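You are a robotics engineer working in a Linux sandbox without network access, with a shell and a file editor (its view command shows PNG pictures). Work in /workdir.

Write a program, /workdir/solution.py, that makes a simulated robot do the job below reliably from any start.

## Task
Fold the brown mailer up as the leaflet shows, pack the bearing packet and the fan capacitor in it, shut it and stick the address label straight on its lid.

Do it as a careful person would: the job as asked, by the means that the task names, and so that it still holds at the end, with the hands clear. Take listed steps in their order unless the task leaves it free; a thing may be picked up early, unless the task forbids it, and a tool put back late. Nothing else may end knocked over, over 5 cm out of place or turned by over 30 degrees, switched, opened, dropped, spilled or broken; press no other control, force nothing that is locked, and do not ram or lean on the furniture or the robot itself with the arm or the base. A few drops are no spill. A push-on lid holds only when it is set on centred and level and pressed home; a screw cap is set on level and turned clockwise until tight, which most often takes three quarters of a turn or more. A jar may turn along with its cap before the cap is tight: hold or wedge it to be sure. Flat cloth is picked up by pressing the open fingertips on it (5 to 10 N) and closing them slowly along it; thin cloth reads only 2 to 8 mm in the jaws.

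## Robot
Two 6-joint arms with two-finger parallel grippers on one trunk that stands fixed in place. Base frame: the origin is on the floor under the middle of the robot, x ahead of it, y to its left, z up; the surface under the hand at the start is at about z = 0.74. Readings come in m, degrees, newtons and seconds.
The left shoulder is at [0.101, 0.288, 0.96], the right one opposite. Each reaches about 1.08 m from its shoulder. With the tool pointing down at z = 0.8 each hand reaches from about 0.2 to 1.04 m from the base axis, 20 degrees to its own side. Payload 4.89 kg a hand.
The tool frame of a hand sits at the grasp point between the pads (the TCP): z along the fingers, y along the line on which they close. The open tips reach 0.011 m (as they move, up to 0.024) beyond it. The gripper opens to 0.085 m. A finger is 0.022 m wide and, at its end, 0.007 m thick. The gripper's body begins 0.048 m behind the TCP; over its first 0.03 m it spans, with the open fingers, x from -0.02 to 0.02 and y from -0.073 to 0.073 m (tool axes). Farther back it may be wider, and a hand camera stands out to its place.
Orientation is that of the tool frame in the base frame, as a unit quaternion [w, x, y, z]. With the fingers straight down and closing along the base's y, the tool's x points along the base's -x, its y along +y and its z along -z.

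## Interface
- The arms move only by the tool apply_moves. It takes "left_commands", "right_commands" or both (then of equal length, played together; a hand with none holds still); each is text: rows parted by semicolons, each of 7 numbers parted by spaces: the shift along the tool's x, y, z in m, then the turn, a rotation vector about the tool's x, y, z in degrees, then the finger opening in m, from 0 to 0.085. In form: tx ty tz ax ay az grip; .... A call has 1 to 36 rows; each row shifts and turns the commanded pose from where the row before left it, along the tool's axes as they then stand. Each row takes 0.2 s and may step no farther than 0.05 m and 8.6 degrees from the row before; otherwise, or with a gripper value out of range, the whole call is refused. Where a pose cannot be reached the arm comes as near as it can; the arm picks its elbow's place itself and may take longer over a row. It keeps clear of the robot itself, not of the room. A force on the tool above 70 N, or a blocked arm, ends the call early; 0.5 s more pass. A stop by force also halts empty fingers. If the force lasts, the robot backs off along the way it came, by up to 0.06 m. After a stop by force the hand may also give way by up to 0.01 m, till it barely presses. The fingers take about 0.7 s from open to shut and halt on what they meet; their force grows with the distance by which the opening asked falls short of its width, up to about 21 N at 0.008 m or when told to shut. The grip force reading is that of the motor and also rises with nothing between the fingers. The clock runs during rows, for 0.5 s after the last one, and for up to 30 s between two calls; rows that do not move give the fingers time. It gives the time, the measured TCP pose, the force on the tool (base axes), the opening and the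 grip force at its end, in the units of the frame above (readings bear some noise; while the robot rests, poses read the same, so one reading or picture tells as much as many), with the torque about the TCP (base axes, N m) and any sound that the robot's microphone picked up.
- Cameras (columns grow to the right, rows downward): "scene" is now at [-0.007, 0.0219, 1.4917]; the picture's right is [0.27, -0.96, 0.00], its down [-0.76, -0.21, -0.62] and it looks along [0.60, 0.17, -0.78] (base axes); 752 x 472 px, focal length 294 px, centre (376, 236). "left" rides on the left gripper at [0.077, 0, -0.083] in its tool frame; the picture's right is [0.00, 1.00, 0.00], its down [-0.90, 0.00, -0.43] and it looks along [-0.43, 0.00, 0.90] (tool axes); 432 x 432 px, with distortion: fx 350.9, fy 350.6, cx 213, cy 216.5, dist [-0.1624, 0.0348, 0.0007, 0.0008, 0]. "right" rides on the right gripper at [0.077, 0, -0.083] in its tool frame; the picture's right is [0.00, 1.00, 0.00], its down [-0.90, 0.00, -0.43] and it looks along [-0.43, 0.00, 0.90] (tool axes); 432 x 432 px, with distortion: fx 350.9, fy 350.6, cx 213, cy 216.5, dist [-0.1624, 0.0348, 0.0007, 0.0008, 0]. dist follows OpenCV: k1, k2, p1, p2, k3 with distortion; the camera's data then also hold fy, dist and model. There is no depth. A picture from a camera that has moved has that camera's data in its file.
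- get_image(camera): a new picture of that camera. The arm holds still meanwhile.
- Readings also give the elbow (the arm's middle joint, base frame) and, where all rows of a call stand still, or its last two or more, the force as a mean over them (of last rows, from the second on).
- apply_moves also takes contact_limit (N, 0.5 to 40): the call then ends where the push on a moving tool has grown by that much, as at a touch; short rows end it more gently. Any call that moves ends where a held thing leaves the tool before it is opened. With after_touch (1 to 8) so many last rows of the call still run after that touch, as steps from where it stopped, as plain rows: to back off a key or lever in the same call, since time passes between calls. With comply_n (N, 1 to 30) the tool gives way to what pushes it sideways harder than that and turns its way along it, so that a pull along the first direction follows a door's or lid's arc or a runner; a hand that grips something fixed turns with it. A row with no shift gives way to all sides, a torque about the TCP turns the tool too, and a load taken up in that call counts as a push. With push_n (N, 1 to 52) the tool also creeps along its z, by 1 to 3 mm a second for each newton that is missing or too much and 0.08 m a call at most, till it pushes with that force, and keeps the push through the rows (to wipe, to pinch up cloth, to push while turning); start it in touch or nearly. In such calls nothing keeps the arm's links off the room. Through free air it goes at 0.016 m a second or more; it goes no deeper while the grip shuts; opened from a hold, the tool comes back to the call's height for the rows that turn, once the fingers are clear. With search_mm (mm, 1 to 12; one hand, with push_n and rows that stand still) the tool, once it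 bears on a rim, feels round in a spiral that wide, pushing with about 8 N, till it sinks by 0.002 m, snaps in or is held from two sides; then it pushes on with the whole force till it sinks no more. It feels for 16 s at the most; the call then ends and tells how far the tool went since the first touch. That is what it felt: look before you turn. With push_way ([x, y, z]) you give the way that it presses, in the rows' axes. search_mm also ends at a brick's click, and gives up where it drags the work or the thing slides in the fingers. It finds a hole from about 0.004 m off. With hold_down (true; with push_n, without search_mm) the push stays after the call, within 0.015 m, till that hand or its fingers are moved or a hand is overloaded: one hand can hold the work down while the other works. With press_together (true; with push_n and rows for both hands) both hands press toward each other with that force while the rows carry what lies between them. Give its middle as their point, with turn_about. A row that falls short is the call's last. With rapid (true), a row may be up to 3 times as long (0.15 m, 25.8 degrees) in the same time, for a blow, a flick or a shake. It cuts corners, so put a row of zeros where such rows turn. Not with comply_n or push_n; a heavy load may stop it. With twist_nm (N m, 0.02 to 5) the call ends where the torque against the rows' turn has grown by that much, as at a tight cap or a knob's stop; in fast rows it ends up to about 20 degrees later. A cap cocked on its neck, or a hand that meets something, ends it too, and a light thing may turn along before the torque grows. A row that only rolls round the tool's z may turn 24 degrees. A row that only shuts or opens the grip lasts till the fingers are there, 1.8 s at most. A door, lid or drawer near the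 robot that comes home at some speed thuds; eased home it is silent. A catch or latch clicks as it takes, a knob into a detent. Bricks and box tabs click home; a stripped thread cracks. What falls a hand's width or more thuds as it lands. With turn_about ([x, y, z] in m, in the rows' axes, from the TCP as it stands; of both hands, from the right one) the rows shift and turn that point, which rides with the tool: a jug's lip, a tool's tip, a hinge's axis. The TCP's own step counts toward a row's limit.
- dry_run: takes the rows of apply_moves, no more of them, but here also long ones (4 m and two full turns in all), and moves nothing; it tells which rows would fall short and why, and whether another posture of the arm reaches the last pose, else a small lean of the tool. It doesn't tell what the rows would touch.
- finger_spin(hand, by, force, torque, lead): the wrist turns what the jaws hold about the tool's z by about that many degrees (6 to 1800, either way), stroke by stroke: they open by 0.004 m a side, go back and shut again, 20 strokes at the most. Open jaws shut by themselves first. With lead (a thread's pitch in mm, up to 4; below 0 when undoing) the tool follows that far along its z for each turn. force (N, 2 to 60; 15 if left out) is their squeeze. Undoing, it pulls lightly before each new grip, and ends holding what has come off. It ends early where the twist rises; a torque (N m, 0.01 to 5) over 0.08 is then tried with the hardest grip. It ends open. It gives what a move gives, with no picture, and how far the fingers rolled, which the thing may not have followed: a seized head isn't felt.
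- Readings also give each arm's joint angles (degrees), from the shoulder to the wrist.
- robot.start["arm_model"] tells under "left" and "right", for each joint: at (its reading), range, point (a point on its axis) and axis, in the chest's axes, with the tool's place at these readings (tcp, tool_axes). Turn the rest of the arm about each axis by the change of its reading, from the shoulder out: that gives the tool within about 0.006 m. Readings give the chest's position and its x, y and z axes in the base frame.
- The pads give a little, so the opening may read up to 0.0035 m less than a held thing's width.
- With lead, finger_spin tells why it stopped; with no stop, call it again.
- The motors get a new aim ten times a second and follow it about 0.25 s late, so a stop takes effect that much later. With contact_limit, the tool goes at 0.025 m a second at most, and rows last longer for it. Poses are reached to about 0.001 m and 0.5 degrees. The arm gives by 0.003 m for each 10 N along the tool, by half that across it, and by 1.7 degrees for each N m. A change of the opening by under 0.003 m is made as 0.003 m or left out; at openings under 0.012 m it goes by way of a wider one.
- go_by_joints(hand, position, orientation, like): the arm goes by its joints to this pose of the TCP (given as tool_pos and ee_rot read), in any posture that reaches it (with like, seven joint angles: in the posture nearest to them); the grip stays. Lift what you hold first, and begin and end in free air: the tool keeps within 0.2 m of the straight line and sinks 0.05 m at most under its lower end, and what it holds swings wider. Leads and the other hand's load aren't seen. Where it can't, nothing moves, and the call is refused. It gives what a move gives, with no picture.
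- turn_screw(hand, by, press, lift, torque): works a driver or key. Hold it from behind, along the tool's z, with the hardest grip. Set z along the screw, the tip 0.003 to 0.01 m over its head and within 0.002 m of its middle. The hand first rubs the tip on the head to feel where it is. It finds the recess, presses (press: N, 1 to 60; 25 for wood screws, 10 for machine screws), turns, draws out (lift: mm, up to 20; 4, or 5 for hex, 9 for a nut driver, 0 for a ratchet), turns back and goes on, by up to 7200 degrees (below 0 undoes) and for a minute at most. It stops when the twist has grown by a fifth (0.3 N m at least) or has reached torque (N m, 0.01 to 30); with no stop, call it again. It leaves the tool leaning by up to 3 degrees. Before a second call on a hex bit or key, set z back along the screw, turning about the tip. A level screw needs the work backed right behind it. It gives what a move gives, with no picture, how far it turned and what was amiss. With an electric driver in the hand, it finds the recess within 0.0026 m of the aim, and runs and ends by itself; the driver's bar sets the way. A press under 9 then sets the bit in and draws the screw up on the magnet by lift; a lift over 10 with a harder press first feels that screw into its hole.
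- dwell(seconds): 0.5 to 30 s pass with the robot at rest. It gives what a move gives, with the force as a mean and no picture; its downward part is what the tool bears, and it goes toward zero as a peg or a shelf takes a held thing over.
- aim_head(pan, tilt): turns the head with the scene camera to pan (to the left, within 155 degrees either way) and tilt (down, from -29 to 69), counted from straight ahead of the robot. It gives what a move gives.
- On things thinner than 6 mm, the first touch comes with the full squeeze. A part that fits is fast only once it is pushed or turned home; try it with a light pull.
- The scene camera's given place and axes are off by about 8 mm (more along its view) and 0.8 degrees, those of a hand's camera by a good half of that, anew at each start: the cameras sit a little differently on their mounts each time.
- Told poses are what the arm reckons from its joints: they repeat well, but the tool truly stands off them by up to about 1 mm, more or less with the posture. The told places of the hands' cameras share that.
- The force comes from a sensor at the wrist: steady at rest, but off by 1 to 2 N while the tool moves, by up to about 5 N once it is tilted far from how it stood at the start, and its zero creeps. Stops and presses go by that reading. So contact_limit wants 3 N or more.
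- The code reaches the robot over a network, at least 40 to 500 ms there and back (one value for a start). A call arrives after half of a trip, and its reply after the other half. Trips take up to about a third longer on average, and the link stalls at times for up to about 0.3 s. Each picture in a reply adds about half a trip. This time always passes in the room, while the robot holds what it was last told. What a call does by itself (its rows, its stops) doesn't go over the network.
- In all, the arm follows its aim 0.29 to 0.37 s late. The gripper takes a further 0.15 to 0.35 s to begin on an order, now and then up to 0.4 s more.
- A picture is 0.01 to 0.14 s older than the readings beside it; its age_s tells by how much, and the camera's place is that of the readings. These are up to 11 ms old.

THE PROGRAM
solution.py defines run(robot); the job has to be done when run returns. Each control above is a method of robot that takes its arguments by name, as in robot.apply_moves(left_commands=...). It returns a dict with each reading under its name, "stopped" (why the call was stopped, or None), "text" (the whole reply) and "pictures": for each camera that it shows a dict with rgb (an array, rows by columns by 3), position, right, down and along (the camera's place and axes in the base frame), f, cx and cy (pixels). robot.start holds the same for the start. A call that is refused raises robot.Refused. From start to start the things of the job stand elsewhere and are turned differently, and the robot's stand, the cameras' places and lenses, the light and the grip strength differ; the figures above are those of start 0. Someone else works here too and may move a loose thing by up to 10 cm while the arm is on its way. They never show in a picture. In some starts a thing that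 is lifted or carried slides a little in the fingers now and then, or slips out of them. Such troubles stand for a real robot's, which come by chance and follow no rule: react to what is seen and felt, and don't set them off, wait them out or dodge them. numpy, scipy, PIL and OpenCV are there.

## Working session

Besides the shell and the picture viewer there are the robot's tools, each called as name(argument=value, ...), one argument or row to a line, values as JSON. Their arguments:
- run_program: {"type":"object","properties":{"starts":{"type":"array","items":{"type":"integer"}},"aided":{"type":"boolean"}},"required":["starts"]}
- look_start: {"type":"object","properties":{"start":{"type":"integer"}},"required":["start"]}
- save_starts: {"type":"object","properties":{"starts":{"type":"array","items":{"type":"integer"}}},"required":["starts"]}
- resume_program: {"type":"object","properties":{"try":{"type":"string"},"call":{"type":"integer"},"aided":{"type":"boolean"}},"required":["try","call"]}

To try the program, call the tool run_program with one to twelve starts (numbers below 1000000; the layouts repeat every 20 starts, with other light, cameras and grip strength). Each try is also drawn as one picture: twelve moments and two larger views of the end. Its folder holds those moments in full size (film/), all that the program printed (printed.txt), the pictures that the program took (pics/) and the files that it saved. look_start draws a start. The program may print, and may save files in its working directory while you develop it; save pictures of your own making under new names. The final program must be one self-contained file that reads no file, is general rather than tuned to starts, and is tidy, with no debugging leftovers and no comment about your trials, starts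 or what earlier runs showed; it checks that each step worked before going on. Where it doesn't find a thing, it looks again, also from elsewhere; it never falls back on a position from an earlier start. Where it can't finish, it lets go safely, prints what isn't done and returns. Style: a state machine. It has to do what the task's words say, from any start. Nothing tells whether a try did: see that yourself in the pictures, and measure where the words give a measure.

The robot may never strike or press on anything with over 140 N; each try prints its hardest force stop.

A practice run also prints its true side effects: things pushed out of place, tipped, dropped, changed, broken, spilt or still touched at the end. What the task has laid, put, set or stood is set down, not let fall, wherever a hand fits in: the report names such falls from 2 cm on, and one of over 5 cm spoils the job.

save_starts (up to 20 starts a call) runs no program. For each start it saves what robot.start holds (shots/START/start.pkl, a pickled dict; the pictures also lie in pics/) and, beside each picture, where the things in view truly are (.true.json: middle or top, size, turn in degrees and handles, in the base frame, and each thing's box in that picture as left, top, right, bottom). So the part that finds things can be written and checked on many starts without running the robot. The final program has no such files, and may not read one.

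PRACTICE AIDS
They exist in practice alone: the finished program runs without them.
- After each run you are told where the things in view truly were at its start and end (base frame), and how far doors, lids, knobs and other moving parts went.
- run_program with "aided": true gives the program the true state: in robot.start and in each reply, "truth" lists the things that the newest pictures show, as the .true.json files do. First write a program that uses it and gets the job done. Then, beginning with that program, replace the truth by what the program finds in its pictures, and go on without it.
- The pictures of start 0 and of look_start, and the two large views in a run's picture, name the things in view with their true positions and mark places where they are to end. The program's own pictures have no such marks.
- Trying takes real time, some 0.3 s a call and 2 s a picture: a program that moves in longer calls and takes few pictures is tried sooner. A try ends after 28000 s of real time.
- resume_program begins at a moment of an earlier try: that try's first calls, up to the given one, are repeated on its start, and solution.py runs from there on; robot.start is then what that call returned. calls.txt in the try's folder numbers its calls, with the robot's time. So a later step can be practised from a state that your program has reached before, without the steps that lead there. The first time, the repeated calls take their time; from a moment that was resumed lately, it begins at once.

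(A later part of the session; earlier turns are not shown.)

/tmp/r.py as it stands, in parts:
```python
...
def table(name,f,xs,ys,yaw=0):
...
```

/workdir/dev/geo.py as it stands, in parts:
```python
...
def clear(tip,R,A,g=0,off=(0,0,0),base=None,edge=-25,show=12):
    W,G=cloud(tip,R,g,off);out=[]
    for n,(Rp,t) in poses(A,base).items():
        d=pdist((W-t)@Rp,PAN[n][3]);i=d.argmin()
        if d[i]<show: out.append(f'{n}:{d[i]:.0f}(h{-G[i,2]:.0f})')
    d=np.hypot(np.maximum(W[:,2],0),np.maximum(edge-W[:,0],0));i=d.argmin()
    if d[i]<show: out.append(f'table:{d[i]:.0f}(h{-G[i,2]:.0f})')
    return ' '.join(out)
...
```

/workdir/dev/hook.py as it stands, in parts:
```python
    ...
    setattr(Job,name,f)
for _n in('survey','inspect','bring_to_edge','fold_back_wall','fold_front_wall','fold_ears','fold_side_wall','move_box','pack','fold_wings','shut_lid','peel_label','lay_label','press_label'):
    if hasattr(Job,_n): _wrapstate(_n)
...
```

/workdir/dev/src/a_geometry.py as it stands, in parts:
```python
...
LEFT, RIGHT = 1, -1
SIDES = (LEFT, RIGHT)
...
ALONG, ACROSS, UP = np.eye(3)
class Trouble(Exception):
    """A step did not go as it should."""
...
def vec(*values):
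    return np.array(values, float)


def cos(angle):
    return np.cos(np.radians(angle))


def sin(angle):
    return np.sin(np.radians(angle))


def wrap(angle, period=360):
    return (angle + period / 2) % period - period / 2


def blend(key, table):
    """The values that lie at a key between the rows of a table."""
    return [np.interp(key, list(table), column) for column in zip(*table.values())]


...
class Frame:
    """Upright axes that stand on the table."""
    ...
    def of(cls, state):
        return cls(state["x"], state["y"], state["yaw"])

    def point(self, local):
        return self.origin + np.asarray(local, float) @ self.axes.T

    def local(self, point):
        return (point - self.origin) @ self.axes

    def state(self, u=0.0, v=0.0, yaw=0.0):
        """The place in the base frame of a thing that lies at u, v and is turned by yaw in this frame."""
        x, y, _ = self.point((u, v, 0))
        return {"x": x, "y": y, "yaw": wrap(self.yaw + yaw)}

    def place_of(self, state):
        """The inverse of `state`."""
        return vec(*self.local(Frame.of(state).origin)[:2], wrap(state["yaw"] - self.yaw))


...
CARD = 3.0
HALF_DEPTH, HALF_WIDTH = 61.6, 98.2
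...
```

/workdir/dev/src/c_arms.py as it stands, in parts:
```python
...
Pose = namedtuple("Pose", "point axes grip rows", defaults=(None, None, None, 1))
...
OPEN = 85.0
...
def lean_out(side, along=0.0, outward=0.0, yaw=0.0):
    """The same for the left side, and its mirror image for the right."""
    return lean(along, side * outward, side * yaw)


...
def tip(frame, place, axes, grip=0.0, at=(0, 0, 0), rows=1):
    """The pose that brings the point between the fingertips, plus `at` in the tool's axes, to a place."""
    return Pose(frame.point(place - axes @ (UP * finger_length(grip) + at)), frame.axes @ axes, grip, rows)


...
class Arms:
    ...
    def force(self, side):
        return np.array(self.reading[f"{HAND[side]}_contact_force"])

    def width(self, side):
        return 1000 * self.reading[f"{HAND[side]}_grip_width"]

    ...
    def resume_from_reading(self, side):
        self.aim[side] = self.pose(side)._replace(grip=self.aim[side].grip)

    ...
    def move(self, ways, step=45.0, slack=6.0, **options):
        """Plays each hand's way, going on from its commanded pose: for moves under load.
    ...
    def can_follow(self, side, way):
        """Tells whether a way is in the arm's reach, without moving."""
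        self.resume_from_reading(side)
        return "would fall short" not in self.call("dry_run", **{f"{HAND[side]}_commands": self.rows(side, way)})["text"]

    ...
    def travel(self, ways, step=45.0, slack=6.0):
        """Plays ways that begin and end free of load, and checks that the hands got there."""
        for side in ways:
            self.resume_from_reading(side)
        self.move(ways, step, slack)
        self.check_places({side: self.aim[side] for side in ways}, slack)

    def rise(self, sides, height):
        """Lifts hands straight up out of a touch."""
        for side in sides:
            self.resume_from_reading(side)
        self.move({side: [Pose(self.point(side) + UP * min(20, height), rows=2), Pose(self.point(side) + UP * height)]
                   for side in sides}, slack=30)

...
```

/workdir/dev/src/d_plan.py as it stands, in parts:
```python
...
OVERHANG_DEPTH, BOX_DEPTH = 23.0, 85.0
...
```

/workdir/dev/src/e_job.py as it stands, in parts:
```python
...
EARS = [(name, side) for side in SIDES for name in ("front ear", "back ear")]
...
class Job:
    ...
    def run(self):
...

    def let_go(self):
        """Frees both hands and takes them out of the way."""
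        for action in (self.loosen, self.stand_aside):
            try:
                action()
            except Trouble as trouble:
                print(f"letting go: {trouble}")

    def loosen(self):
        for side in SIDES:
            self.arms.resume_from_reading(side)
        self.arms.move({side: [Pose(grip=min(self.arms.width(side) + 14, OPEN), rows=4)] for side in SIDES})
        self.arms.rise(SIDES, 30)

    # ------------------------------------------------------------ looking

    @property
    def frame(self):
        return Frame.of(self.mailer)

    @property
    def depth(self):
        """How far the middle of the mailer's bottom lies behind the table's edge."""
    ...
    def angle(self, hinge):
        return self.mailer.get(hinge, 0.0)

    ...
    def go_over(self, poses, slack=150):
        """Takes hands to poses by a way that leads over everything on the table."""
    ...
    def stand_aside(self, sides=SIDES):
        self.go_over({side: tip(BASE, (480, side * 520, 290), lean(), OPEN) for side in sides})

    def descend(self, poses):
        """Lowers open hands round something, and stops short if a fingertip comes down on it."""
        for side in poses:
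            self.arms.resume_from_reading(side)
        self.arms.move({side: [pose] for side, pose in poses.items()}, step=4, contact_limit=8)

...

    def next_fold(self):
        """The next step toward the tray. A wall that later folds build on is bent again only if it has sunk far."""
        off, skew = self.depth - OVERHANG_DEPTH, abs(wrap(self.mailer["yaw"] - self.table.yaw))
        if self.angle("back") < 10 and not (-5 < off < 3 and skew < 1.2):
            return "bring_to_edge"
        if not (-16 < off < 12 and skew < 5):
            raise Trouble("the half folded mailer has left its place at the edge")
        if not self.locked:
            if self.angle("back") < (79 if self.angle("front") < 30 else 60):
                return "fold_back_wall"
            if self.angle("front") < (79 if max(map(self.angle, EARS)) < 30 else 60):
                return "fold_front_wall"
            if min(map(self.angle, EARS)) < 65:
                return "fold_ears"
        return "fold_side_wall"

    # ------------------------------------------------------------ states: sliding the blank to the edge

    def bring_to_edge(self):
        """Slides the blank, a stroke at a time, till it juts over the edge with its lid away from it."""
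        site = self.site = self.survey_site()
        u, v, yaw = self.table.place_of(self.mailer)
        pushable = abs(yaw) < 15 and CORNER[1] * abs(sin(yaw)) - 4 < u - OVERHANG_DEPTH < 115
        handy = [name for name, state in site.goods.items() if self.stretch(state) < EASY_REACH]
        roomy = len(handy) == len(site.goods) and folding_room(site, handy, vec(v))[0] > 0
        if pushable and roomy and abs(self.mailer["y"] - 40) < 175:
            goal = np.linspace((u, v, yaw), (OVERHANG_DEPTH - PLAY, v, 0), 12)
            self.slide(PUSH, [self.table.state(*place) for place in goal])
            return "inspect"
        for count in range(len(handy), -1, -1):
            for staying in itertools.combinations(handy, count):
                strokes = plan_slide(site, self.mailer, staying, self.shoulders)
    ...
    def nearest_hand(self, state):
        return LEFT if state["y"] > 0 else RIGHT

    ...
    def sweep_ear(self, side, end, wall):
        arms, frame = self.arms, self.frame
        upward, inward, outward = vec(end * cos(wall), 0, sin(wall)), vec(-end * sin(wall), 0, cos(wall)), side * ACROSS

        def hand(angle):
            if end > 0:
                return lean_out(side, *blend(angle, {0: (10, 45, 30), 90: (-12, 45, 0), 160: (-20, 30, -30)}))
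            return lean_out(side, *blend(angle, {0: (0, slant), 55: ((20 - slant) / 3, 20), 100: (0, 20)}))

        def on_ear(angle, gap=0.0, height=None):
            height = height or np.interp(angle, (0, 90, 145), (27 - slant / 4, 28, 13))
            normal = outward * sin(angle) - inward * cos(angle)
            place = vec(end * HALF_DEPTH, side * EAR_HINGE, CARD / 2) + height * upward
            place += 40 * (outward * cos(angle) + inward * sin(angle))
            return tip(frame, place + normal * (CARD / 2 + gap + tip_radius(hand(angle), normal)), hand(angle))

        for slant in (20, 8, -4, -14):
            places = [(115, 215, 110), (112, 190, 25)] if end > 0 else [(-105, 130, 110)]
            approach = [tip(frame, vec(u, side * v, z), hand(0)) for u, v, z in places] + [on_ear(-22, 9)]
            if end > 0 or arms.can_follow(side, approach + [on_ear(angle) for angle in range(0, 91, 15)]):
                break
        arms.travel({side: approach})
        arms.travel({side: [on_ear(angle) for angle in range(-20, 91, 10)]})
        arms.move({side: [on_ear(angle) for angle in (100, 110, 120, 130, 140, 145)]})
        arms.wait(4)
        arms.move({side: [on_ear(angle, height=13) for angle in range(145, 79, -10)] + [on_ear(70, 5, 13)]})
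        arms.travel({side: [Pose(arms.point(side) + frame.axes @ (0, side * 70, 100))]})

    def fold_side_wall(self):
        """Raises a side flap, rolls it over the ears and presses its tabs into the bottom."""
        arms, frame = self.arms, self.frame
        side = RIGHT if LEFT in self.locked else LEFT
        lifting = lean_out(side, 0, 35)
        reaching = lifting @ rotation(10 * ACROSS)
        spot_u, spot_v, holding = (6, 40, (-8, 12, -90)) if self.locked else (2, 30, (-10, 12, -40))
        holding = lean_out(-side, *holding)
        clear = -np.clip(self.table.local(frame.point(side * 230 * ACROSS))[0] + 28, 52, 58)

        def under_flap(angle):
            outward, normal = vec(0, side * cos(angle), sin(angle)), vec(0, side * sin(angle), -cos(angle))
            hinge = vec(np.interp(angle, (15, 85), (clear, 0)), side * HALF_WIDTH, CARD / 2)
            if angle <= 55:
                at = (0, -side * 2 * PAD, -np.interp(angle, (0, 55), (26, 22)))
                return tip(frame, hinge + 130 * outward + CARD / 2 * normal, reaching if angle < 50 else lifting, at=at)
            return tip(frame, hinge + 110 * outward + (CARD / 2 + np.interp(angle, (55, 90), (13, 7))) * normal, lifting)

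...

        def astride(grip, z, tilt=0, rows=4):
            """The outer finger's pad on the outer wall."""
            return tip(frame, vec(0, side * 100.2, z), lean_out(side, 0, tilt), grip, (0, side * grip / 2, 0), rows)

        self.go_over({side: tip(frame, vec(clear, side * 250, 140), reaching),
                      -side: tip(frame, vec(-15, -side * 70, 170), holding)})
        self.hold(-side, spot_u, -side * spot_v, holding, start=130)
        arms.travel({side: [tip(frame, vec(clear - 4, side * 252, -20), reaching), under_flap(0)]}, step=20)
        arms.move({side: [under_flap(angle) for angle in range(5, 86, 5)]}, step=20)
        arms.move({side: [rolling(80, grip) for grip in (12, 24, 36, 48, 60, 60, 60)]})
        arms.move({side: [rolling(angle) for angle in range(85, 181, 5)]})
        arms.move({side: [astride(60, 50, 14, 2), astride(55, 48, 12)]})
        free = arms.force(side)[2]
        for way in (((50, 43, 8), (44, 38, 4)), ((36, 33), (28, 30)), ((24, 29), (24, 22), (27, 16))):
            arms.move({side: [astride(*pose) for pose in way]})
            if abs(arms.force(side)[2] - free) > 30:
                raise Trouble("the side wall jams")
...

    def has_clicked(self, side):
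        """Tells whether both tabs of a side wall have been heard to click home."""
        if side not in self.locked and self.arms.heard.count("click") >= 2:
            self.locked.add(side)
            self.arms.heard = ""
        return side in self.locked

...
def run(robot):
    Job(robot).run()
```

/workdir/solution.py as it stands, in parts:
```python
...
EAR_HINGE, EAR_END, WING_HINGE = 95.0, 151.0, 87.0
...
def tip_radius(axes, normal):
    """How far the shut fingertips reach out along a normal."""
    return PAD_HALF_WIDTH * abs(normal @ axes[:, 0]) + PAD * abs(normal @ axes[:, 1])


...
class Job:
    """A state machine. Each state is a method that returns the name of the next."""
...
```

```bash
cd /workdir; python3 - <<'EOF'
p='dev/src/e_job.py'; s=open(p).read()
def rep(a,b,n=1):
    global s
    assert s.count(a)>=1,a
    s=s.replace(a,b,n)
# let go
a=s.index("    def let_go(self):"); b=s.index("    # ------------------------------------------------------------ looking")
s=s[:a]+'''    def let_go(self):
        """Frees the hands and takes them out of the way. One that pins the card down goes last."""
        arms = self.arms
        for side in sorted(SIDES, key=lambda side: arms.force(side)[2]):
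            arms.resume_from_reading(side)
            try:
                if arms.width(side) > 1.5:
                    arms.move({side: [Pose(grip=min(arms.width(side) + 14, OPEN), rows=4)]})
                arms.rise([side], 30)
                self.stand_aside([side])
            except Trouble as trouble:
                print(f"letting go: {trouble}")

'''+s[b:]
# ears
rep('''                return lean_out(side, *blend(angle, {0: (10, 45, 30), 90: (-12, 45, 0), 160: (-20, 30, -30)}))
            return lean_out(side, *blend(angle, {0: (0, slant), 55: ((20 - slant) / 3, 20), 100: (0, 20)}))
''','''                leans = {0: (10, 45, 30), 90: (-12 + 8 * ease, 45, 0), 160: (-20 + 14 * ease, 30 + 8 * ease, -30)}
            else:
                leans = {0: (0, 20 - 34 * ease), 55: (11 * ease, 20), 100: (0, 20)}
            return lean_out(side, *blend(angle, leans))
''')
rep("(27 - slant / 4, 28, 13)","(22 + 8 * ease * (end < 0), 28, 13)")
rep("for slant in (20, 8, -4, -14):","# Close to the robot the arm has room only if the hand leans otherwise: `ease` tells how much.\n        for ease in (0, 0.35, 0.7, 1):")
rep("if end > 0 or arms.can_follow(side, approach + [on_ear(angle) for angle in range(0, 91, 15)]):","if arms.can_follow(side, approach + [on_ear(angle) for angle in range(0, 151, 15)]):")
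# next fold
a=s.index("    def next_fold(self):"); b=s.index("    # ------------------------------------------------------------ states: sliding")
s=s[:a]+'''    def next_fold(self):
        """The next step toward the tray. A wall that later folds build on is bent again only if it has sunk far."""
        off, skew = self.depth - OVERHANG_DEPTH, abs(wrap(self.mailer["yaw"] - self.table.yaw))
        if self.angle("back") < 10 and not (-5 < off < 3 and skew < 1.2):
            return "bring_to_edge"
        if not (-16 < off < 20 and skew < 8):
            return "square_up"
        if not self.locked:
            if self.angle("back") < (79 if self.angle("front") < 30 else 60):
                return "fold_back_wall"
            if self.angle("front") < (79 if max(map(self.angle, EARS)) < 30 else 60):
                return "fold_front_wall"
            if min(map(self.angle, EARS)) < 65:
                return "fold_ears"
        return "fold_side_wall" if self.flap_depth < self.flap_limit else "square_up"

    @property
    def open_side(self):
        return RIGHT if LEFT in self.locked else LEFT

    @property
    def flap_depth(self):
        """How far the middle of the next side flap's end lies behind the table's edge."""
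        return self.table.local(self.frame.point(self.open_side * 230 * ACROSS))[0]

    @property
    def flap_limit(self):
        """The depth up to which a finger fits under the flap's corner. A failed try makes it stricter."""
        return 28.5 - 4 * min(self.troubles["fold_side_wall"], 2)

'''+s[b:]
rep('''        side = RIGHT if LEFT in self.locked else LEFT
        lifting = lean_out(side, 0, 35)''','''        side = self.open_side
        lifting = lean_out(side, 0, 35)''')
rep("clear = -np.clip(self.table.local(frame.point(side * 230 * ACROSS))[0] + 28, 52, 58)","clear = -np.clip(self.flap_depth + 28, 52, 58)")
rep('''        arms.travel({side: [tip(frame, vec(clear - 4, side * 252, -20), reaching), under_flap(0)]}, step=20)
''','''        arms.travel({side: [tip(frame, vec(clear - 4, side * 252, 15), reaching)]})
        self.descend({side: tip(frame, vec(clear - 4, side * 252, -20), reaching)})
        arms.travel({side: [under_flap(0)]}, step=20)
''')
rep('''    def has_clicked(self, side):''','''    def square_up(self):
        """Takes the half folded mailer by its front wall and sets it straight at the table's edge again."""
        arms, side, wall = self.arms, -self.nearest_hand(self.mailer), self.angle("front")
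        if wall < 60:
            raise Trouble("the half folded mailer has left its place at the edge")

        def on_wall(state, out, grip, rows=1):
            place = vec(-HALF_DEPTH - out * cos(wall), 0, CARD / 2 + out * sin(wall))
            return tip(Frame.of(state), place, lean_out(side, wall - 90, 0, -90), grip, rows=rows)

        self.stand_aside([-side])
        self.go_over({side: on_wall(self.mailer, 90, 30)}, slack=6)
        self.descend({side: on_wall(self.mailer, 38, 30)})
        arms.move({side: [on_wall(self.mailer, 38, 0, 6)]})
        if not 1.5 < arms.width(side) < 5:
            raise Trouble("the front wall is not in the fingers")
        start = self.table.place_of(self.mailer)
        way = [self.table.state(*place) for place in np.linspace(start, (self.flap_limit - 7, start[1], 0), 12)]
        arms.move({side: [on_wall(state, 38, 0) for state in way] + [Pose(rows=3), Pose(grip=30.0, rows=4)]}, step=4)
        self.mailer.update(way[-1])
        arms.rise([side], 60)
        return "inspect"

    def has_clicked(self, side):''')
open(p,'w').write(s)
p='dev/hook.py'; s=open(p).read()
rep("'fold_side_wall','move_box'","'fold_side_wall','square_up','rearrange','move_box'")
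open(p,'w').write(s)
EOF
cd dev; python3 - <<'EOF'
from geo import *
import importlib.util,sys
src=''.join(open(f'src/{n}.py').read() for n in('a_geometry','b_vision','c_arms'))
G={};exec(src,G)
for ease in(0,0.35,0.7,1):
    print('ease',ease)
    for angle in(60,90,110,130,145):
        ax=G['lean_out'](1,*G['blend'](angle,{0: (10, 45, 30), 90: (-12 + 8 * ease, 45, 0), 160: (-20 + 14 * ease, 30 + 8 * ease, -30)}))
        c,s=np.cos(np.radians(angle)),np.sin(np.radians(angle))
        n=np.array([c,s,0]);h=np.interp(angle,(0,90,145),(22,28,13))
        pl=np.array([61.6-40*s,95+40*c,1.5+h])+n*(1.5+G['tip_radius'](ax,n))
        print(angle,clear(pl,ax,{'B':90,'F':86,'eLB':angle,'eLF':85,'wL':8,'eRB':-17,'eRF':-19},show=20))
EOF
```

```text
ease 0
60 eLB:-0(h-24) wL:8(h50) Lo:19(h-24)
90 eLF:15(h-9) eLB:-0(h-24) Lo:20(h-24)
110 base:14(h-24) eLF:8(h8) eLB:0(h-24) wL:13(h82) Lo:14(h-24) table:17(h-24)
130 base:8(h-24) eLF:8(h16) eLB:0(h-24) wL:7(h82) Lo:11(h-17) table:11(h-24)
145 base:4(h-24) B:17(h-17) eLF:14(h48) eLB:-0(h-24) wL:6(h82) Lo:14(h-17) table:7(h-24)
ease 0.35
60 eLB:-0(h-24) wL:6(h54) Lo:19(h-24)
90 eLF:15(h-9) eLB:-0(h-24)
110 base:14(h-24) eLF:10(h5) eLB:-0(h-24) wL:10(h82) Lo:14(h-24) table:17(h-24)
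130 base:8(h-24) eLF:10(h16) eLB:0(h-24) wL:0(h82) Lo:11(h-17) table:11(h-24)
145 base:4(h-24) B:17(h-17) eLF:18(h48) eLB:0(h-24) wL:-1(h90) Lo:13(h-17) table:7(h-24)
ease 0.7
60 eLB:0(h-24) wL:5(h54) Lo:19(h-24)
90 eLF:16(h-12) eLB:-0(h-24)
110 base:14(h-24) eLF:12(h5) eLB:0(h-24) wL:11(h82) Lo:15(h-24) table:17(h-24)
130 base:8(h-24) eLF:12(h16) eLB:0(h-24) wL:-0(h82) Lo:11(h-17) table:11(h-24)
145 base:4(h-24) B:17(h-17) eLF:19(h16) eLB:0(h-24) wL:-1(h106) Lo:13(h-14) table:7(h-24)
ease 1
60 eLB:-0(h-24) wL:5(h54) Lo:19(h-24)
90 eLF:17(h-24) eLB:-0(h-24)
110 base:15(h-24) eLF:13(h2) eLB:0(h-24) wL:12(h82) Lo:15(h-24) table:18(h-24)
130 base:9(h-24) eLF:14(h16) eLB:0(h-24) wL:-1(h82) Lo:11(h-17) table:12(h-24)
145 base:4(h-24) B:16(h-17) eLB:-0(h-24) wL:-1(h82) Lo:13(h-14) table:7(h-24)
```

```bash
cd /workdir/dev; python3 - <<'EOF'
from geo import *
import itertools,re
src=''.join(open(f'src/{n}.py').read() for n in('a_geometry','b_vision','c_arms'))
G={};exec(src,G)
for along in(-4,-8):
  for angle in(110,130,145):
    res=[]
    for out,yaw in itertools.product((20,30,40,50),(-90,-60,-30,0,30,60)):
        ax=G['lean_out'](1,along,out,yaw)
        c,s=np.cos(np.radians(angle)),np.sin(np.radians(angle))
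        n=np.array([c,s,0]);h=np.interp(angle,(0,90,145),(22,28,13))
        pl=np.array([61.6-40*s,95+40*c,1.5+h])+n*(1.5+G['tip_radius'](ax,n))
        t=clear(pl,ax,{'B':90,'F':86,'eLB':angle,'eLF':85,'wL':8,'eRB':-17,'eRF':-19},show=20)
        d=[(float(m[1]),m[0]) for m in re.findall(r'(\w+):(-?\d+)\(h(-?\d+)',t) if m[0] not in('base','table','Lo') and not(m[0]=='eLB' and int(m[2])<-10)]
        res.append((min(d+[(20,'')]),out,yaw))
    print(along,angle,sorted(res,reverse=True)[:6])
EOF
```

```text
-4 110 [((15.0, 'eLF'), 50, 0), ((13.0, 'eLF'), 50, -90), ((12.0, 'wL'), 40, 0), ((10.0, 'eLF'), 50, -30), ((8.0, 'wL'), 50, -60), ((7.0, 'wL'), 40, -90)]
-4 130 [((17.0, 'eLF'), 50, 0), ((5.0, 'wL'), 40, 0), ((4.0, 'eLF'), 50, -90), ((3.0, 'wL'), 30, -60), ((2.0, 'wL'), 40, -60), ((1.0, 'wL'), 50, -30)]
-4 145 [((12.0, 'wL'), 50, 0), ((1.0, 'B'), 50, -90), ((-0.0, 'wL'), 50, -30), ((0.0, 'wL'), 40, 0), ((-1.0, 'wL'), 50, 60), ((-1.0, 'wL'), 50, 30)]
-8 110 [((14.0, 'eLF'), 50, 0), ((12.0, 'wL'), 40, 0), ((12.0, 'Li'), 50, -90), ((9.0, 'eLF'), 50, -30), ((9.0, 'eLF'), 50, -60), ((9.0, 'eLF'), 40, -60)]
-8 130 [((15.0, 'eLF'), 50, 0), ((4.0, 'wL'), 40, 0), ((4.0, 'eLF'), 50, -60), ((3.0, 'wL'), 50, -30), ((1.0, 'lid'), 30, 30), ((1.0, 'eLF'), 50, -90)]
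-8 145 [((17.0, 'Lt'), 50, 0), ((1.0, 'eLF'), 50, -90), ((1.0, 'eLF'), 40, -60), ((-0.0, 'wL'), 50, -30), ((-1.0, 'wL'), 50, 60), ((-1.0, 'wL'), 50, 30)]
```

```bash
cd /workdir; python3 - <<'EOF'
p='dev/src/e_job.py'; s=open(p).read()
a=s.index("        def hand(angle):"); b=s.index("        arms.travel({side: approach})")
s=s[:a]+'''        def hand(angle):
            if end > 0:
                return lean_out(side, *blend(angle, {0: (10, 45, 30), 90: (-4, 48, 0), 145: (-6, 50, 0)}))
            return lean_out(side, *blend(angle, {0: (0, slant), 55: ((20 - slant) / 3, 20), 100: (0, 20)}))

        def on_ear(angle, gap=0.0, height=None):
            height = height or np.interp(angle, (0, 90, 145), (27 - slant / 4, 28, 13))
            normal = outward * sin(angle) - inward * cos(angle)
            place = vec(end * HALF_DEPTH, side * EAR_HINGE, CARD / 2) + height * upward
            place += 40 * (outward * cos(angle) + inward * sin(angle))
            return tip(frame, place + normal * (CARD / 2 + gap + tip_radius(hand(angle), normal)), hand(angle))

        # Close to the robot the arm has room at a front ear only if the hand slants less.
        for slant in (20, 8, -4, -14):
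            places = [(115, 215, 110), (112, 190, 25)] if end > 0 else [(-105, 130, 110)]
            approach = [tip(frame, vec(u, side * v, z), hand(0)) for u, v, z in places] + [on_ear(-22, 9)]
            if end > 0 or arms.can_follow(side, approach + [on_ear(angle) for angle in range(0, 151, 15)]):
                break
'''+s[b:]
open(p,'w').write(s)
EOF
cd dev; python3 - <<'EOF'
from geo import *
src=''.join(open(f'src/{n}.py').read() for n in('a_geometry','b_vision','c_arms'))
G={};exec(src,G)
for angle,h in((60,26),(90,28),(110,22),(130,17),(145,13),(120,13),(90,13),(70,13)):
        ax=G['lean_out'](1,*G['blend'](angle,{0: (10, 45, 30), 90: (-4, 48, 0), 145: (-6, 50, 0)}))
        c,s=np.cos(np.radians(angle)),np.sin(np.radians(angle))
        n=np.array([c,s,0])
        pl=np.array([61.6-40*s,95+40*c,1.5+h])+n*(1.5+G['tip_radius'](ax,n))
        print(angle,clear(pl,ax,{'B':90,'F':86,'eLB':angle,'eLF':85,'wL':8,'eRB':-17,'eRF':-19},show=20))
EOF
cd ..; cat > dev/x.py <<'EOF'
def experiment(j):
    j.troubles.clear(); j.visits.clear()
    j.run()
EOF
dev/mk runs/083_start46/state_0223_fold_side_wall.pk; cat >> solution.py <<'EOF'
def experiment(j):
    j.state='inspect'; j.troubles.clear(); j.MOST_VISITS=12
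    j.move_box=lambda:'done'
    j.run()
EOF
```

```text
60 eLB:-0(h-24) wL:8(h54) Lo:18(h-24)
90 eLF:17(h-24) eLB:-0(h-24)
110 base:15(h-24) eLF:15(h2) eLB:0(h-24) Lo:15(h-17) table:18(h-17)
130 base:9(h-17) eLF:17(h13) eLB:0(h-24) Lo:11(h-17) table:12(h-17)
145 base:5(h-17) eLB:0(h-24) wL:15(h100) Lo:14(h-9) Lt:18(h50) Li:19(h57) table:8(h-17)
120 base:5(h-17) eLF:15(h10) eLB:0(h-24) Lo:5(h-17) Lt:19(h40) Li:19(h44) table:8(h-17)
90 base:9(h-24) eLF:16(h-24) eLB:-0(h-24) Lo:6(h-17) Lt:19(h23) Li:19(h30) table:9(h-17)
70 eLB:0(h-24) wL:4(h64) Lo:6(h-17) Lt:19(h20) Li:19(h20) table:9(h-17)
```

resume_program(
  try="083_start46",
  call=167,
  aided=true,
)

```text
start 46: the program crashed; ended at 333 s after 0 calls; force stops 0; side effects: spares box is still touched; picture: runs/084_start46/film.png
truly, at the start (base frame, m): brown mailer middle [0.563, 0.084, 0.741], turned -29.0 degrees; bearing packet middle [0.451, 0.319, 0.749], turned -131.0 degrees; brown mailer inside top [0.565, 0.088, 0.743], turned -29.0 degrees; fan capacitor middle [0.552, 0.485, 0.749], turned 167.0 degrees; address label middle [0.51, -0.286, 0.81], turned -82.0 degrees; brown mailer right front ear middle [0.626, -0.055, 0.741], turned to -0.0 degrees (shut 90.0, open 0.0); label feeder middle [0.565, -0.278, 0.792], turned -82.0 degrees; brown mailer right wall top middle [0.707, 0.004, 0.741], turned to 0.0 degrees (shut 90.0, open 0.0); brown mailer right inner wall middle [0.737, -0.013, 0.741], turned to 0.0 degrees (shut 90.0, open 0.0); brown mailer right outer wall middle [0.677, 0.021, 0.741], turned to 0.0 degrees (shut 90.0, open 0.0); brown mailer front wall middle [0.518, 0.003, 0.741], turned to 0.0 degrees (shut 90.0, open 0.0); brown mailer tuck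 flap middle [0.695, 0.322, 0.741], turned to -0.0 degrees (shut 90.0, open 0.0); brown mailer left lid wing middle [0.557, 0.3, 0.741], turned to 0.0 degrees (shut 90.0, open 0.0); brown mailer right back ear middle [0.715, 0.105, 0.741], turned to 0.0 degrees (shut 90.0, open 0.0); brown mailer lid middle [0.653, 0.245, 0.741], turned to -0.0 degrees (shut 90.0, open 0.0); brown mailer back wall middle [0.608, 0.166, 0.741], turned to -0.0 degrees (shut 90.0, open 0.0)
truly, at the end (base frame, m): brown mailer middle [0.373, 0.12, 0.741], turned -91.0 degrees; bearing packet middle [0.442, 0.549, 0.749], turned -91.0 degrees; brown mailer inside top [0.377, 0.12, 0.743], turned -91.0 degrees; address label middle [0.51, -0.286, 0.81], turned -82.0 degrees; brown mailer back wall middle [0.439, 0.119, 0.773], turned to 80.7 degrees (shut 90.0, open 0.0); brown mailer front wall middle [0.308, 0.122, 0.773], turned to 83.8 degrees (shut 90.0, open 0.0); brown mailer right outer wall middle [0.37, -0.01, 0.742], turned to 0.1 degrees (shut 90.0, open 0.0); brown mailer right back ear middle [0.444, -0.002, 0.77], turned to -17.0 degrees (shut 90.0, open 0.0); brown mailer lid middle [0.453, 0.119, 0.863], turned to 0.9 degrees (shut 90.0, open 0.0); brown mailer left front ear middle [0.337, 0.219, 0.774], turned to 84.6 degrees (shut 90.0, open 0.0); brown mailer right front ear middle [0.296, 0.001, 0.77], turned to -19.3 degrees (shut 90.0, open 0.0); brown mailer left back ear middle [0.418, 0.228, 0.775], turned to 60.0 degrees (shut 90.0, open 0.0); brown mailer left lid wing middle [0.452, 0.229, 0.864], turned to 7.7 degrees (shut 90.0, open 0.0); brown mailer left inner wall middle [0.377, 0.319, 0.742], turned to -0.0 degrees (shut 90.0, open 0.0); brown mailer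 left wall top middle [0.376, 0.285, 0.742], turned to 0.4 degrees (shut 90.0, open 0.0); brown mailer right wall top middle [0.369, -0.044, 0.742], turned to 1.1 degrees (shut 90.0, open 0.0)
truly, parts that move: brown mailer right front ear turns from 90 (shut) to 0 (open) degrees: -0 at the start, -19.4 to -0 on the way, -19.3 at the end; brown mailer right wall top turns from 90 (shut) to 0 (open) degrees: 0 at the start, 0 to 1.2 on the way, 1.1 at the end; brown mailer right inner wall turns from 90 (shut) to 0 (open) degrees: 0 at the start, 0 to 0 on the way, -0 at the end; brown mailer right outer wall turns from 90 (shut) to 0 (open) degrees: 0 at the start, 0 to 0.1 on the way, 0.1 at the end; brown mailer front wall turns from 90 (shut) to 0 (open) degrees: 0 at the start, 0 to 91.8 on the way, 83.8 at the end; brown mailer tuck flap turns from 90 (shut) to 0 (open) degrees: -0 at the start, -0 to -0 on the way, -0 at the end; brown mailer left lid wing turns from 90 (shut) to 0 (open) degrees: 0 at the start, 0 to 7.7 on the way, 7.7 at the end; brown mailer right back ear turns from 90 (shut) to 0 (open) degrees: 0 at the start, -17.1 to 0 on the way, -17 at the end
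Traceback (most recent call last):
  File "solution.py", line 1836, in run
    return experiment(j)
  File "solution.py", line 1842, in experiment
    j.run()
    ~~~~~^^
  File "solution.py", line 839, in run
    self.state = getattr(self, self.state)()
                 ~~~~~~~~~~~~~~~~~~~~~~~~~^^
  File "solution.py", line 1816, in f
    pickle.dump(({k:(v and v.state() if k=='table' else v and v.standing if k=='site' else v) for k,v in vars(self).items() if k!='arms'},{s:tuple(p) for s,p in self.arms.aim.items()},self.arms.reading,_D.n,_D.T),open(f'state_{_D.n:04d}_{name}.pk','wb'))
    ~~~~~~~~~~~^^^^^^^^^^^^^^^^^^^^^^^^^^^^^^^^^^^^^^^^^^^^^^^^^^^^^^^^^^^^^^^^^^^^^^^^^^^^^^^^^^^^^^^^^^^^^^^^^^^^^^^^^^^^^^^^^^^^^^^^^^^^^^^^^^^^^^^^^^^^^^^^^^^^^^^^^^^^^^^^^^^^^^^^^^^^^^^^^^^^^^^^^^^^^^^^^^^^^^^^^^^^^^^^^^^^^^^^^^^^^^^^^^^^^^^^^^^^^^^
AttributeError: Can't get local object 'experiment.<locals>.<lambda>'
```

```bash
cd /workdir; grep -n -i "dry" runs/083_start46/calls.txt | head -3; sed -n '1,3p;220,226p' runs/083_start46/calls.txt | cut -c1-120; dev/mk runs/083_start46/state_0223_fold_side_wall.pk; cat >> solution.py <<'EOF'
def experiment(j):
    j.state='inspect'; j.troubles.clear()
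    Job.move_box=lambda s:'done'
    j.run()
EOF
```

```text
135:135 265.8 s dry_run
136:136 265.9 s dry_run
137:137 266.0 s dry_run
1 3.3 s apply_moves
2 3.5 s get_image
3 7.6 s apply_moves
220 460.9 s apply_moves
221 461.1 s get_image
222 461.3 s get_image
223 461.5 s get_image
224 466.1 s apply_moves
225 467.8 s apply_moves
226 469.4 s apply_moves
```

resume_program(
  try="083_start46",
  call=223,
  aided=true,
)

```text
start 46: the program ran to its end; ended at 615 s after 69 calls; force stops 0; side effects: none; picture: runs/085_start46/film.png
truly, at the start (base frame, m): brown mailer middle [0.563, 0.084, 0.741], turned -29.0 degrees; bearing packet middle [0.451, 0.319, 0.749], turned -131.0 degrees; brown mailer inside top [0.565, 0.088, 0.743], turned -29.0 degrees; fan capacitor middle [0.552, 0.485, 0.749], turned 167.0 degrees; address label middle [0.51, -0.286, 0.81], turned -82.0 degrees; brown mailer right front ear middle [0.626, -0.055, 0.741], turned to -0.0 degrees (shut 90.0, open 0.0); label feeder middle [0.565, -0.278, 0.792], turned -82.0 degrees; brown mailer right wall top middle [0.707, 0.004, 0.741], turned to 0.0 degrees (shut 90.0, open 0.0); brown mailer right inner wall middle [0.737, -0.013, 0.741], turned to 0.0 degrees (shut 90.0, open 0.0); brown mailer right outer wall middle [0.677, 0.021, 0.741], turned to 0.0 degrees (shut 90.0, open 0.0); brown mailer front wall middle [0.518, 0.003, 0.741], turned to 0.0 degrees (shut 90.0, open 0.0); brown mailer tuck flap middle [0.695, 0.322, 0.741], turned to -0.0 degrees (shut 90.0, open 0.0); brown mailer left lid wing middle [0.557, 0.3, 0.741], turned to 0.0 degrees (shut 90.0, open 0.0); brown mailer right back ear middle [0.715, 0.105, 0.741], turned to 0.0 degrees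 (shut 90.0, open 0.0); brown mailer lid middle [0.653, 0.245, 0.741], turned to -0.0 degrees (shut 90.0, open 0.0); brown mailer back wall middle [0.608, 0.166, 0.741], turned to -0.0 degrees (shut 90.0, open 0.0)
truly, at the end (base frame, m): brown mailer middle [0.379, 0.116, 0.741], turned -92.0 degrees; bearing packet middle [0.442, 0.549, 0.749], turned -91.0 degrees; brown mailer inside top [0.383, 0.116, 0.743], turned -92.0 degrees; fan capacitor middle [0.552, 0.485, 0.749], turned 167.0 degrees; address label middle [0.51, -0.286, 0.81], turned -82.0 degrees; brown mailer left lid wing middle [0.443, 0.224, 0.865], turned to 7.5 degrees (shut 90.0, open 0.0); label feeder middle [0.565, -0.278, 0.792], turned -82.0 degrees; brown mailer left wall top middle [0.383, 0.211, 0.805], turned to 80.8 degrees (shut 90.0, open 0.0); brown mailer tuck flap middle [0.443, 0.114, 0.952], turned to -0.0 degrees (shut 90.0, open 0.0); brown mailer left outer wall middle [0.383, 0.215, 0.773], turned to 89.6 degrees (shut 90.0, open 0.0); brown mailer left inner wall middle [0.383, 0.208, 0.775], turned to 98.4 degrees (shut 90.0, open 0.0); brown mailer lid middle [0.442, 0.114, 0.864], turned to 0.6 degrees (shut 90.0, open 0.0)
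truly, parts that move: brown mailer right front ear turns from 90 (shut) to 0 (open) degrees: -0 at the start, -19.3 to 144.9 on the way, 89.5 at the end; brown mailer right wall top turns from 90 (shut) to 0 (open) degrees: 0 at the start, 0 to 98.6 on the way, 81 at the end; brown mailer right inner wall turns from 90 (shut) to 0 (open) degrees: 0 at the start, 0 to 100.8 on the way, 98.2 at the end; brown mailer right outer wall turns from 90 (shut) to 0 (open) degrees: 0 at the start, 0 to 89.7 on the way, 89.6 at the end; brown mailer front wall turns from 90 (shut) to 0 (open) degrees: 0 at the start, 0 to 90 on the way, 89.1 at the end; brown mailer tuck flap turns from 90 (shut) to 0 (open) degrees: -0 at the start, -0 to -0 on the way, -0 at the end; brown mailer left lid wing turns from 90 (shut) to 0 (open) degrees: 0 at the start, 0 to 7.7 on the way, 7.5 at the end; brown mailer right back ear turns from 90 (shut) to 0 (open) degrees: 0 at the start, -17 to 144.4 on the way, 89.5 at the end
```

```bash
cd /workdir; grep -v "pic \|view_mailer\|stand_aside" runs/085_start46/log.txt | head -60 | cut -c1-200
```

```text
STATE inspect call 223
   SEEN agree=0.71 depth=23.9 y=114 yaw=-3.3 err -0.0,-0.5,-0.3 
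STATE square_up call 227
#229 [472] square_up:1344 r:-68.1,-1.0,90.4 F=0,1,0 w=29.6
#230 [475] square_up:1345 r:-63.9,-0.0,39.7 F=-1,-0,0 w=29.6
#231 [478] square_up:1346 r:-63.9,0.4,40.2 F=-0,-0,0 w=2.7
#232 [482] square_up:1351 r:-66.5,-2.8,40.3 F=0,-0,1 w=30.0 | F=86 mailer@374,116,1,-90,0
#233 [484] square_up:1353 r:-64.4,1.1,100.7 F=1,-0,-0 w=30.0
STATE inspect call 233
   SEEN agree=0.70 depth=21.8 y=115 yaw=-0.4 err 0.9,-1.0,-0.4 
STATE fold_side_wall call 237
#238 [493] fold_side_wall:1306 l:-51.5,250.1,140.0 F=-1,1,1 r:-15.9,-70.2,169.9 F=1,-0,0
#239 [495] hold:1158 r:2.5,-30.2,16.3 F=1,-1,0
#240 [496] hold:1159 r:1.7,-30.4,5.9 F=0,-1,0
#241 [498] hold:1160 r:1.6,-30.2,5.0 F=-4,-6,31
#242 [499] fold_side_wall:1309 l:-56.6,252.3,15.7 F=-1,1,2 r:1.7,-30.2,5.0 F=-4,-6,31
#243 [502] fold_side_wall:1310 l:-56.3,251.5,-20.5 F=-0,1,1 r:1.7,-30.1,5.1 F=-4,-6,31
#244 [503] fold_side_wall:1311 l:-56.4,226.3,-28.3 F=-4,8,1 r:1.8,-30.0,5.1 F=-3,-6,30
#245 [507] fold_side_wall:1312 l:-0.1,117.4,110.2 F=-0,2,1 r:3.4,-29.9,5.2 F=1,-4,30 | eLB=87 eLF=88 Lo=80 Lt=5 Li=5 mailer@378,116,1,-92,0
#246 [510] fold_side_wall:1313 l:0.1,137.5,95.8 F=-1,1,1 w=59.6 r:3.4,-29.8,5.2 F=0,-4,30 | Lo=83
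#247 [514] fold_side_wall:1314 l:0.7,80.9,63.8 F=0,0,3 w=60.0 r:3.5,-29.8,5.2 F=0,-4,30 | eLB=92 eLF=90 Lo=90 Lt=66 Li=19
#248 [516] fold_side_wall:1315 l:0.4,73.7,54.4 F=0,1,3 w=55.5 r:3.5,-29.7,5.2 F=1,-4,30 | Lt=79
#249 [519] fold_side_wall:1318 l:0.1,78.1,44.4 F=2,2,1 w=46.0 r:3.5,-29.7,5.2 F=1,-4,30 STOP stopped in row 7 (left hand): the held thing left the tool; the comman | B=84 eLB=94 eLF=94 Lt=87 Li=30
#250 [520] fold_side_wall:1318 l:-0.2,78.5,41.1 F=1,1,2 w=45.2 r:3.5,-29.7,5.2 F=1,-4,30 STOP stopped in row 2 (left hand): the held thing left the tool; the comman | eLF=92 Lt=90 Li=32
#251 [521] fold_side_wall:1318 l:-0.3,78.6,40.5 F=0,2,5 w=44.8 r:3.5,-29.7,5.2 F=1,-4,30
#252 [524] fold_side_wall:1318 l:0.4,86.8,30.7 F=1,2,3 w=29.1 r:3.4,-29.7,5.2 F=1,-4,30 | eLB=90 eLF=90 Lt=94 Li=56
#253 [527] fold_side_wall:1318 l:-0.3,89.4,27.7 F=-1,-2,2 w=33.5 r:3.5,-29.7,5.2 F=0,-3,30 STOP stopped in row 7 (left hand): the held thing left the tool; the comman | Li=58
#254 [530] fold_side_wall:1318 l:0.9,87.9,16.9 F=-0,2,4 w=28.1 r:3.5,-29.7,5.2 F=1,-4,30 | B=86 Lt=97 Li=62
#255 [536] fold_side_wall:1323 l:0.3,90.5,17.9 F=-0,1,1 w=22.4 r:3.5,-29.5,5.2 F=1,-3,30 HEARD click, click | B=88 Lt=81 Li=99
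#256 [538] fold_side_wall:1324 l:0.0,90.4,18.6 F=-0,1,1 w=29.6 r:3.5,-29.5,5.2 F=1,-3,30
#257 [540] fold_side_wall:1325 l:-0.1,90.3,93.0 F=-0,-0,0 w=29.6 r:3.5,-29.5,5.2 F=1,-3,29
#258 [541] fold_side_wall:1330 l:0.6,90.4,222.9 F=-0,0,0 w=29.6 r:1.8,-30.2,121.8 F=-0,-1,-0
   SEEN agree=0.75 depth=26.1 y=115 yaw=-2.8 err 1.1,-2.3,-0.8 eLF=82/90 eLB=82/90
STATE fold_side_wall call 262
#263 [551] fold_side_wall:1306 l:-14.7,70.3,169.0 F=-0,0,1 r:-52.7,-249.2,139.7 F=-1,-1,-2
#264 [553] hold:1158 l:5.9,39.7,17.0 F=-0,0,1
#265 [554] hold:1159 l:5.5,40.7,5.3 F=-0,2,4 | F=88
#266 [556] hold:1160 l:5.3,40.4,4.7 F=-5,1,30
#267 [557] fold_side_wall:1309 l:5.4,40.4,4.7 F=-5,1,30 r:-56.0,-252.3,15.6 F=-1,-0,-1
#268 [560] fold_side_wall:1310 l:5.5,40.4,4.7 F=-5,1,30 r:-55.7,-251.0,-20.1 F=0,-1,-1
#269 [561] fold_side_wall:1311 l:5.5,40.4,4.7 F=-5,0,30 r:-57.0,-224.2,-28.1 F=-0,-1,-1
#270 [566] fold_side_wall:1312 l:6.0,40.8,4.6 F=-4,1,30 r:-0.9,-118.1,111.1 F=-0,-2,-1 | Rt=5 Ri=5 Ro=78
#271 [568] fold_side_wall:1313 l:6.0,40.8,4.6 F=-4,1,30 r:-0.4,-138.5,96.5 F=-0,-2,-1 w=59.6 | Ro=81
#272 [572] fold_side_wall:1314 l:6.1,40.8,4.6 F=-4,1,30 r:-0.4,-81.7,64.5 F=1,0,1 w=60.0 | eRF=90 Rt=70 Ri=13 Ro=90 eRB=90
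#273 [574] fold_side_wall:1315 l:6.2,40.8,4.6 F=-3,1,30 r:-0.6,-74.3,55.0 F=0,0,1 w=55.2 | Rt=89 Ri=10 Ro=87
#274 [577] fold_side_wall:1318 l:6.2,40.7,4.7 F=-3,0,30 r:-0.3,-78.9,41.5 F=1,-0,3 w=44.8 | Rt=99 Ri=24
#275 [579] fold_side_wall:1318 l:6.2,40.7,4.7 F=-3,1,29 r:-0.3,-86.3,31.2 F=-0,3,1 w=26.8 STOP stopped in row 8 (right hand): the held thing left the tool; the comma | Ri=54 Ro=89
#276 [580] fold_side_wall:1318 l:6.2,40.7,4.7 F=-3,0,30 r:0.1,-86.2,30.8 F=-1,2,2 w=26.4
#277 [583] fold_side_wall:1318 l:6.3,40.6,4.7 F=-3,0,30 r:0.1,-86.2,15.7 F=-0,1,1 w=27.2 | Ri=63
#278 [587] fold_side_wall:1323 l:6.3,40.5,4.7 F=-3,0,30 r:0.0,-93.6,16.5 F=2,2,0 w=9.6 STOP stopped in row 12 (right hand): the held thing left the tool; the comm | Rt=80 Ri=101
#279 [590] fold_side_wall:1323 l:6.3,40.4,4.7 F=-2,-0,29 r:0.4,-89.8,18.2 F=0,-0,0 w=22.4 HEARD click, click | Ri=98
#280 [592] fold_side_wall:1324 l:6.4,40.4,4.7 F=-2,0,29 r:0.0,-89.9,18.8 F=0,-0,0 w=30.4
#281 [594] fold_side_wall:1325 l:6.4,40.4,4.7 F=-2,-0,29 r:-0.0,-89.4,93.8 F=0,-1,0 w=30.4 | B=89
#282 [596] fold_side_wall:1330 l:6.5,40.2,125.5 F=0,1,1 r:0.2,-89.1,222.9 F=-0,0,-1 w=30.4
   SEEN agree=0.77 depth=27.8 y=114 yaw=-2.4 err 1.8,-1.8,-0.4 F=87/89 eLF=82/90 eLB=81/90
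#287 [602] let_go:860 r:19.8,-167.2,314.3 F=-1,0,-0 w=85.0
#288 [604] let_go:861 r:19.8,-167.5,343.9 F=-0,-2,-1 w=85.0
#290 [609] let_go:860 l:9.0,169.8,313.7 F=-0,0,1 w=85.0
#291 [611] let_go:861 l:8.6,170.0,343.7 F=-0,1,1 w=85.0
```

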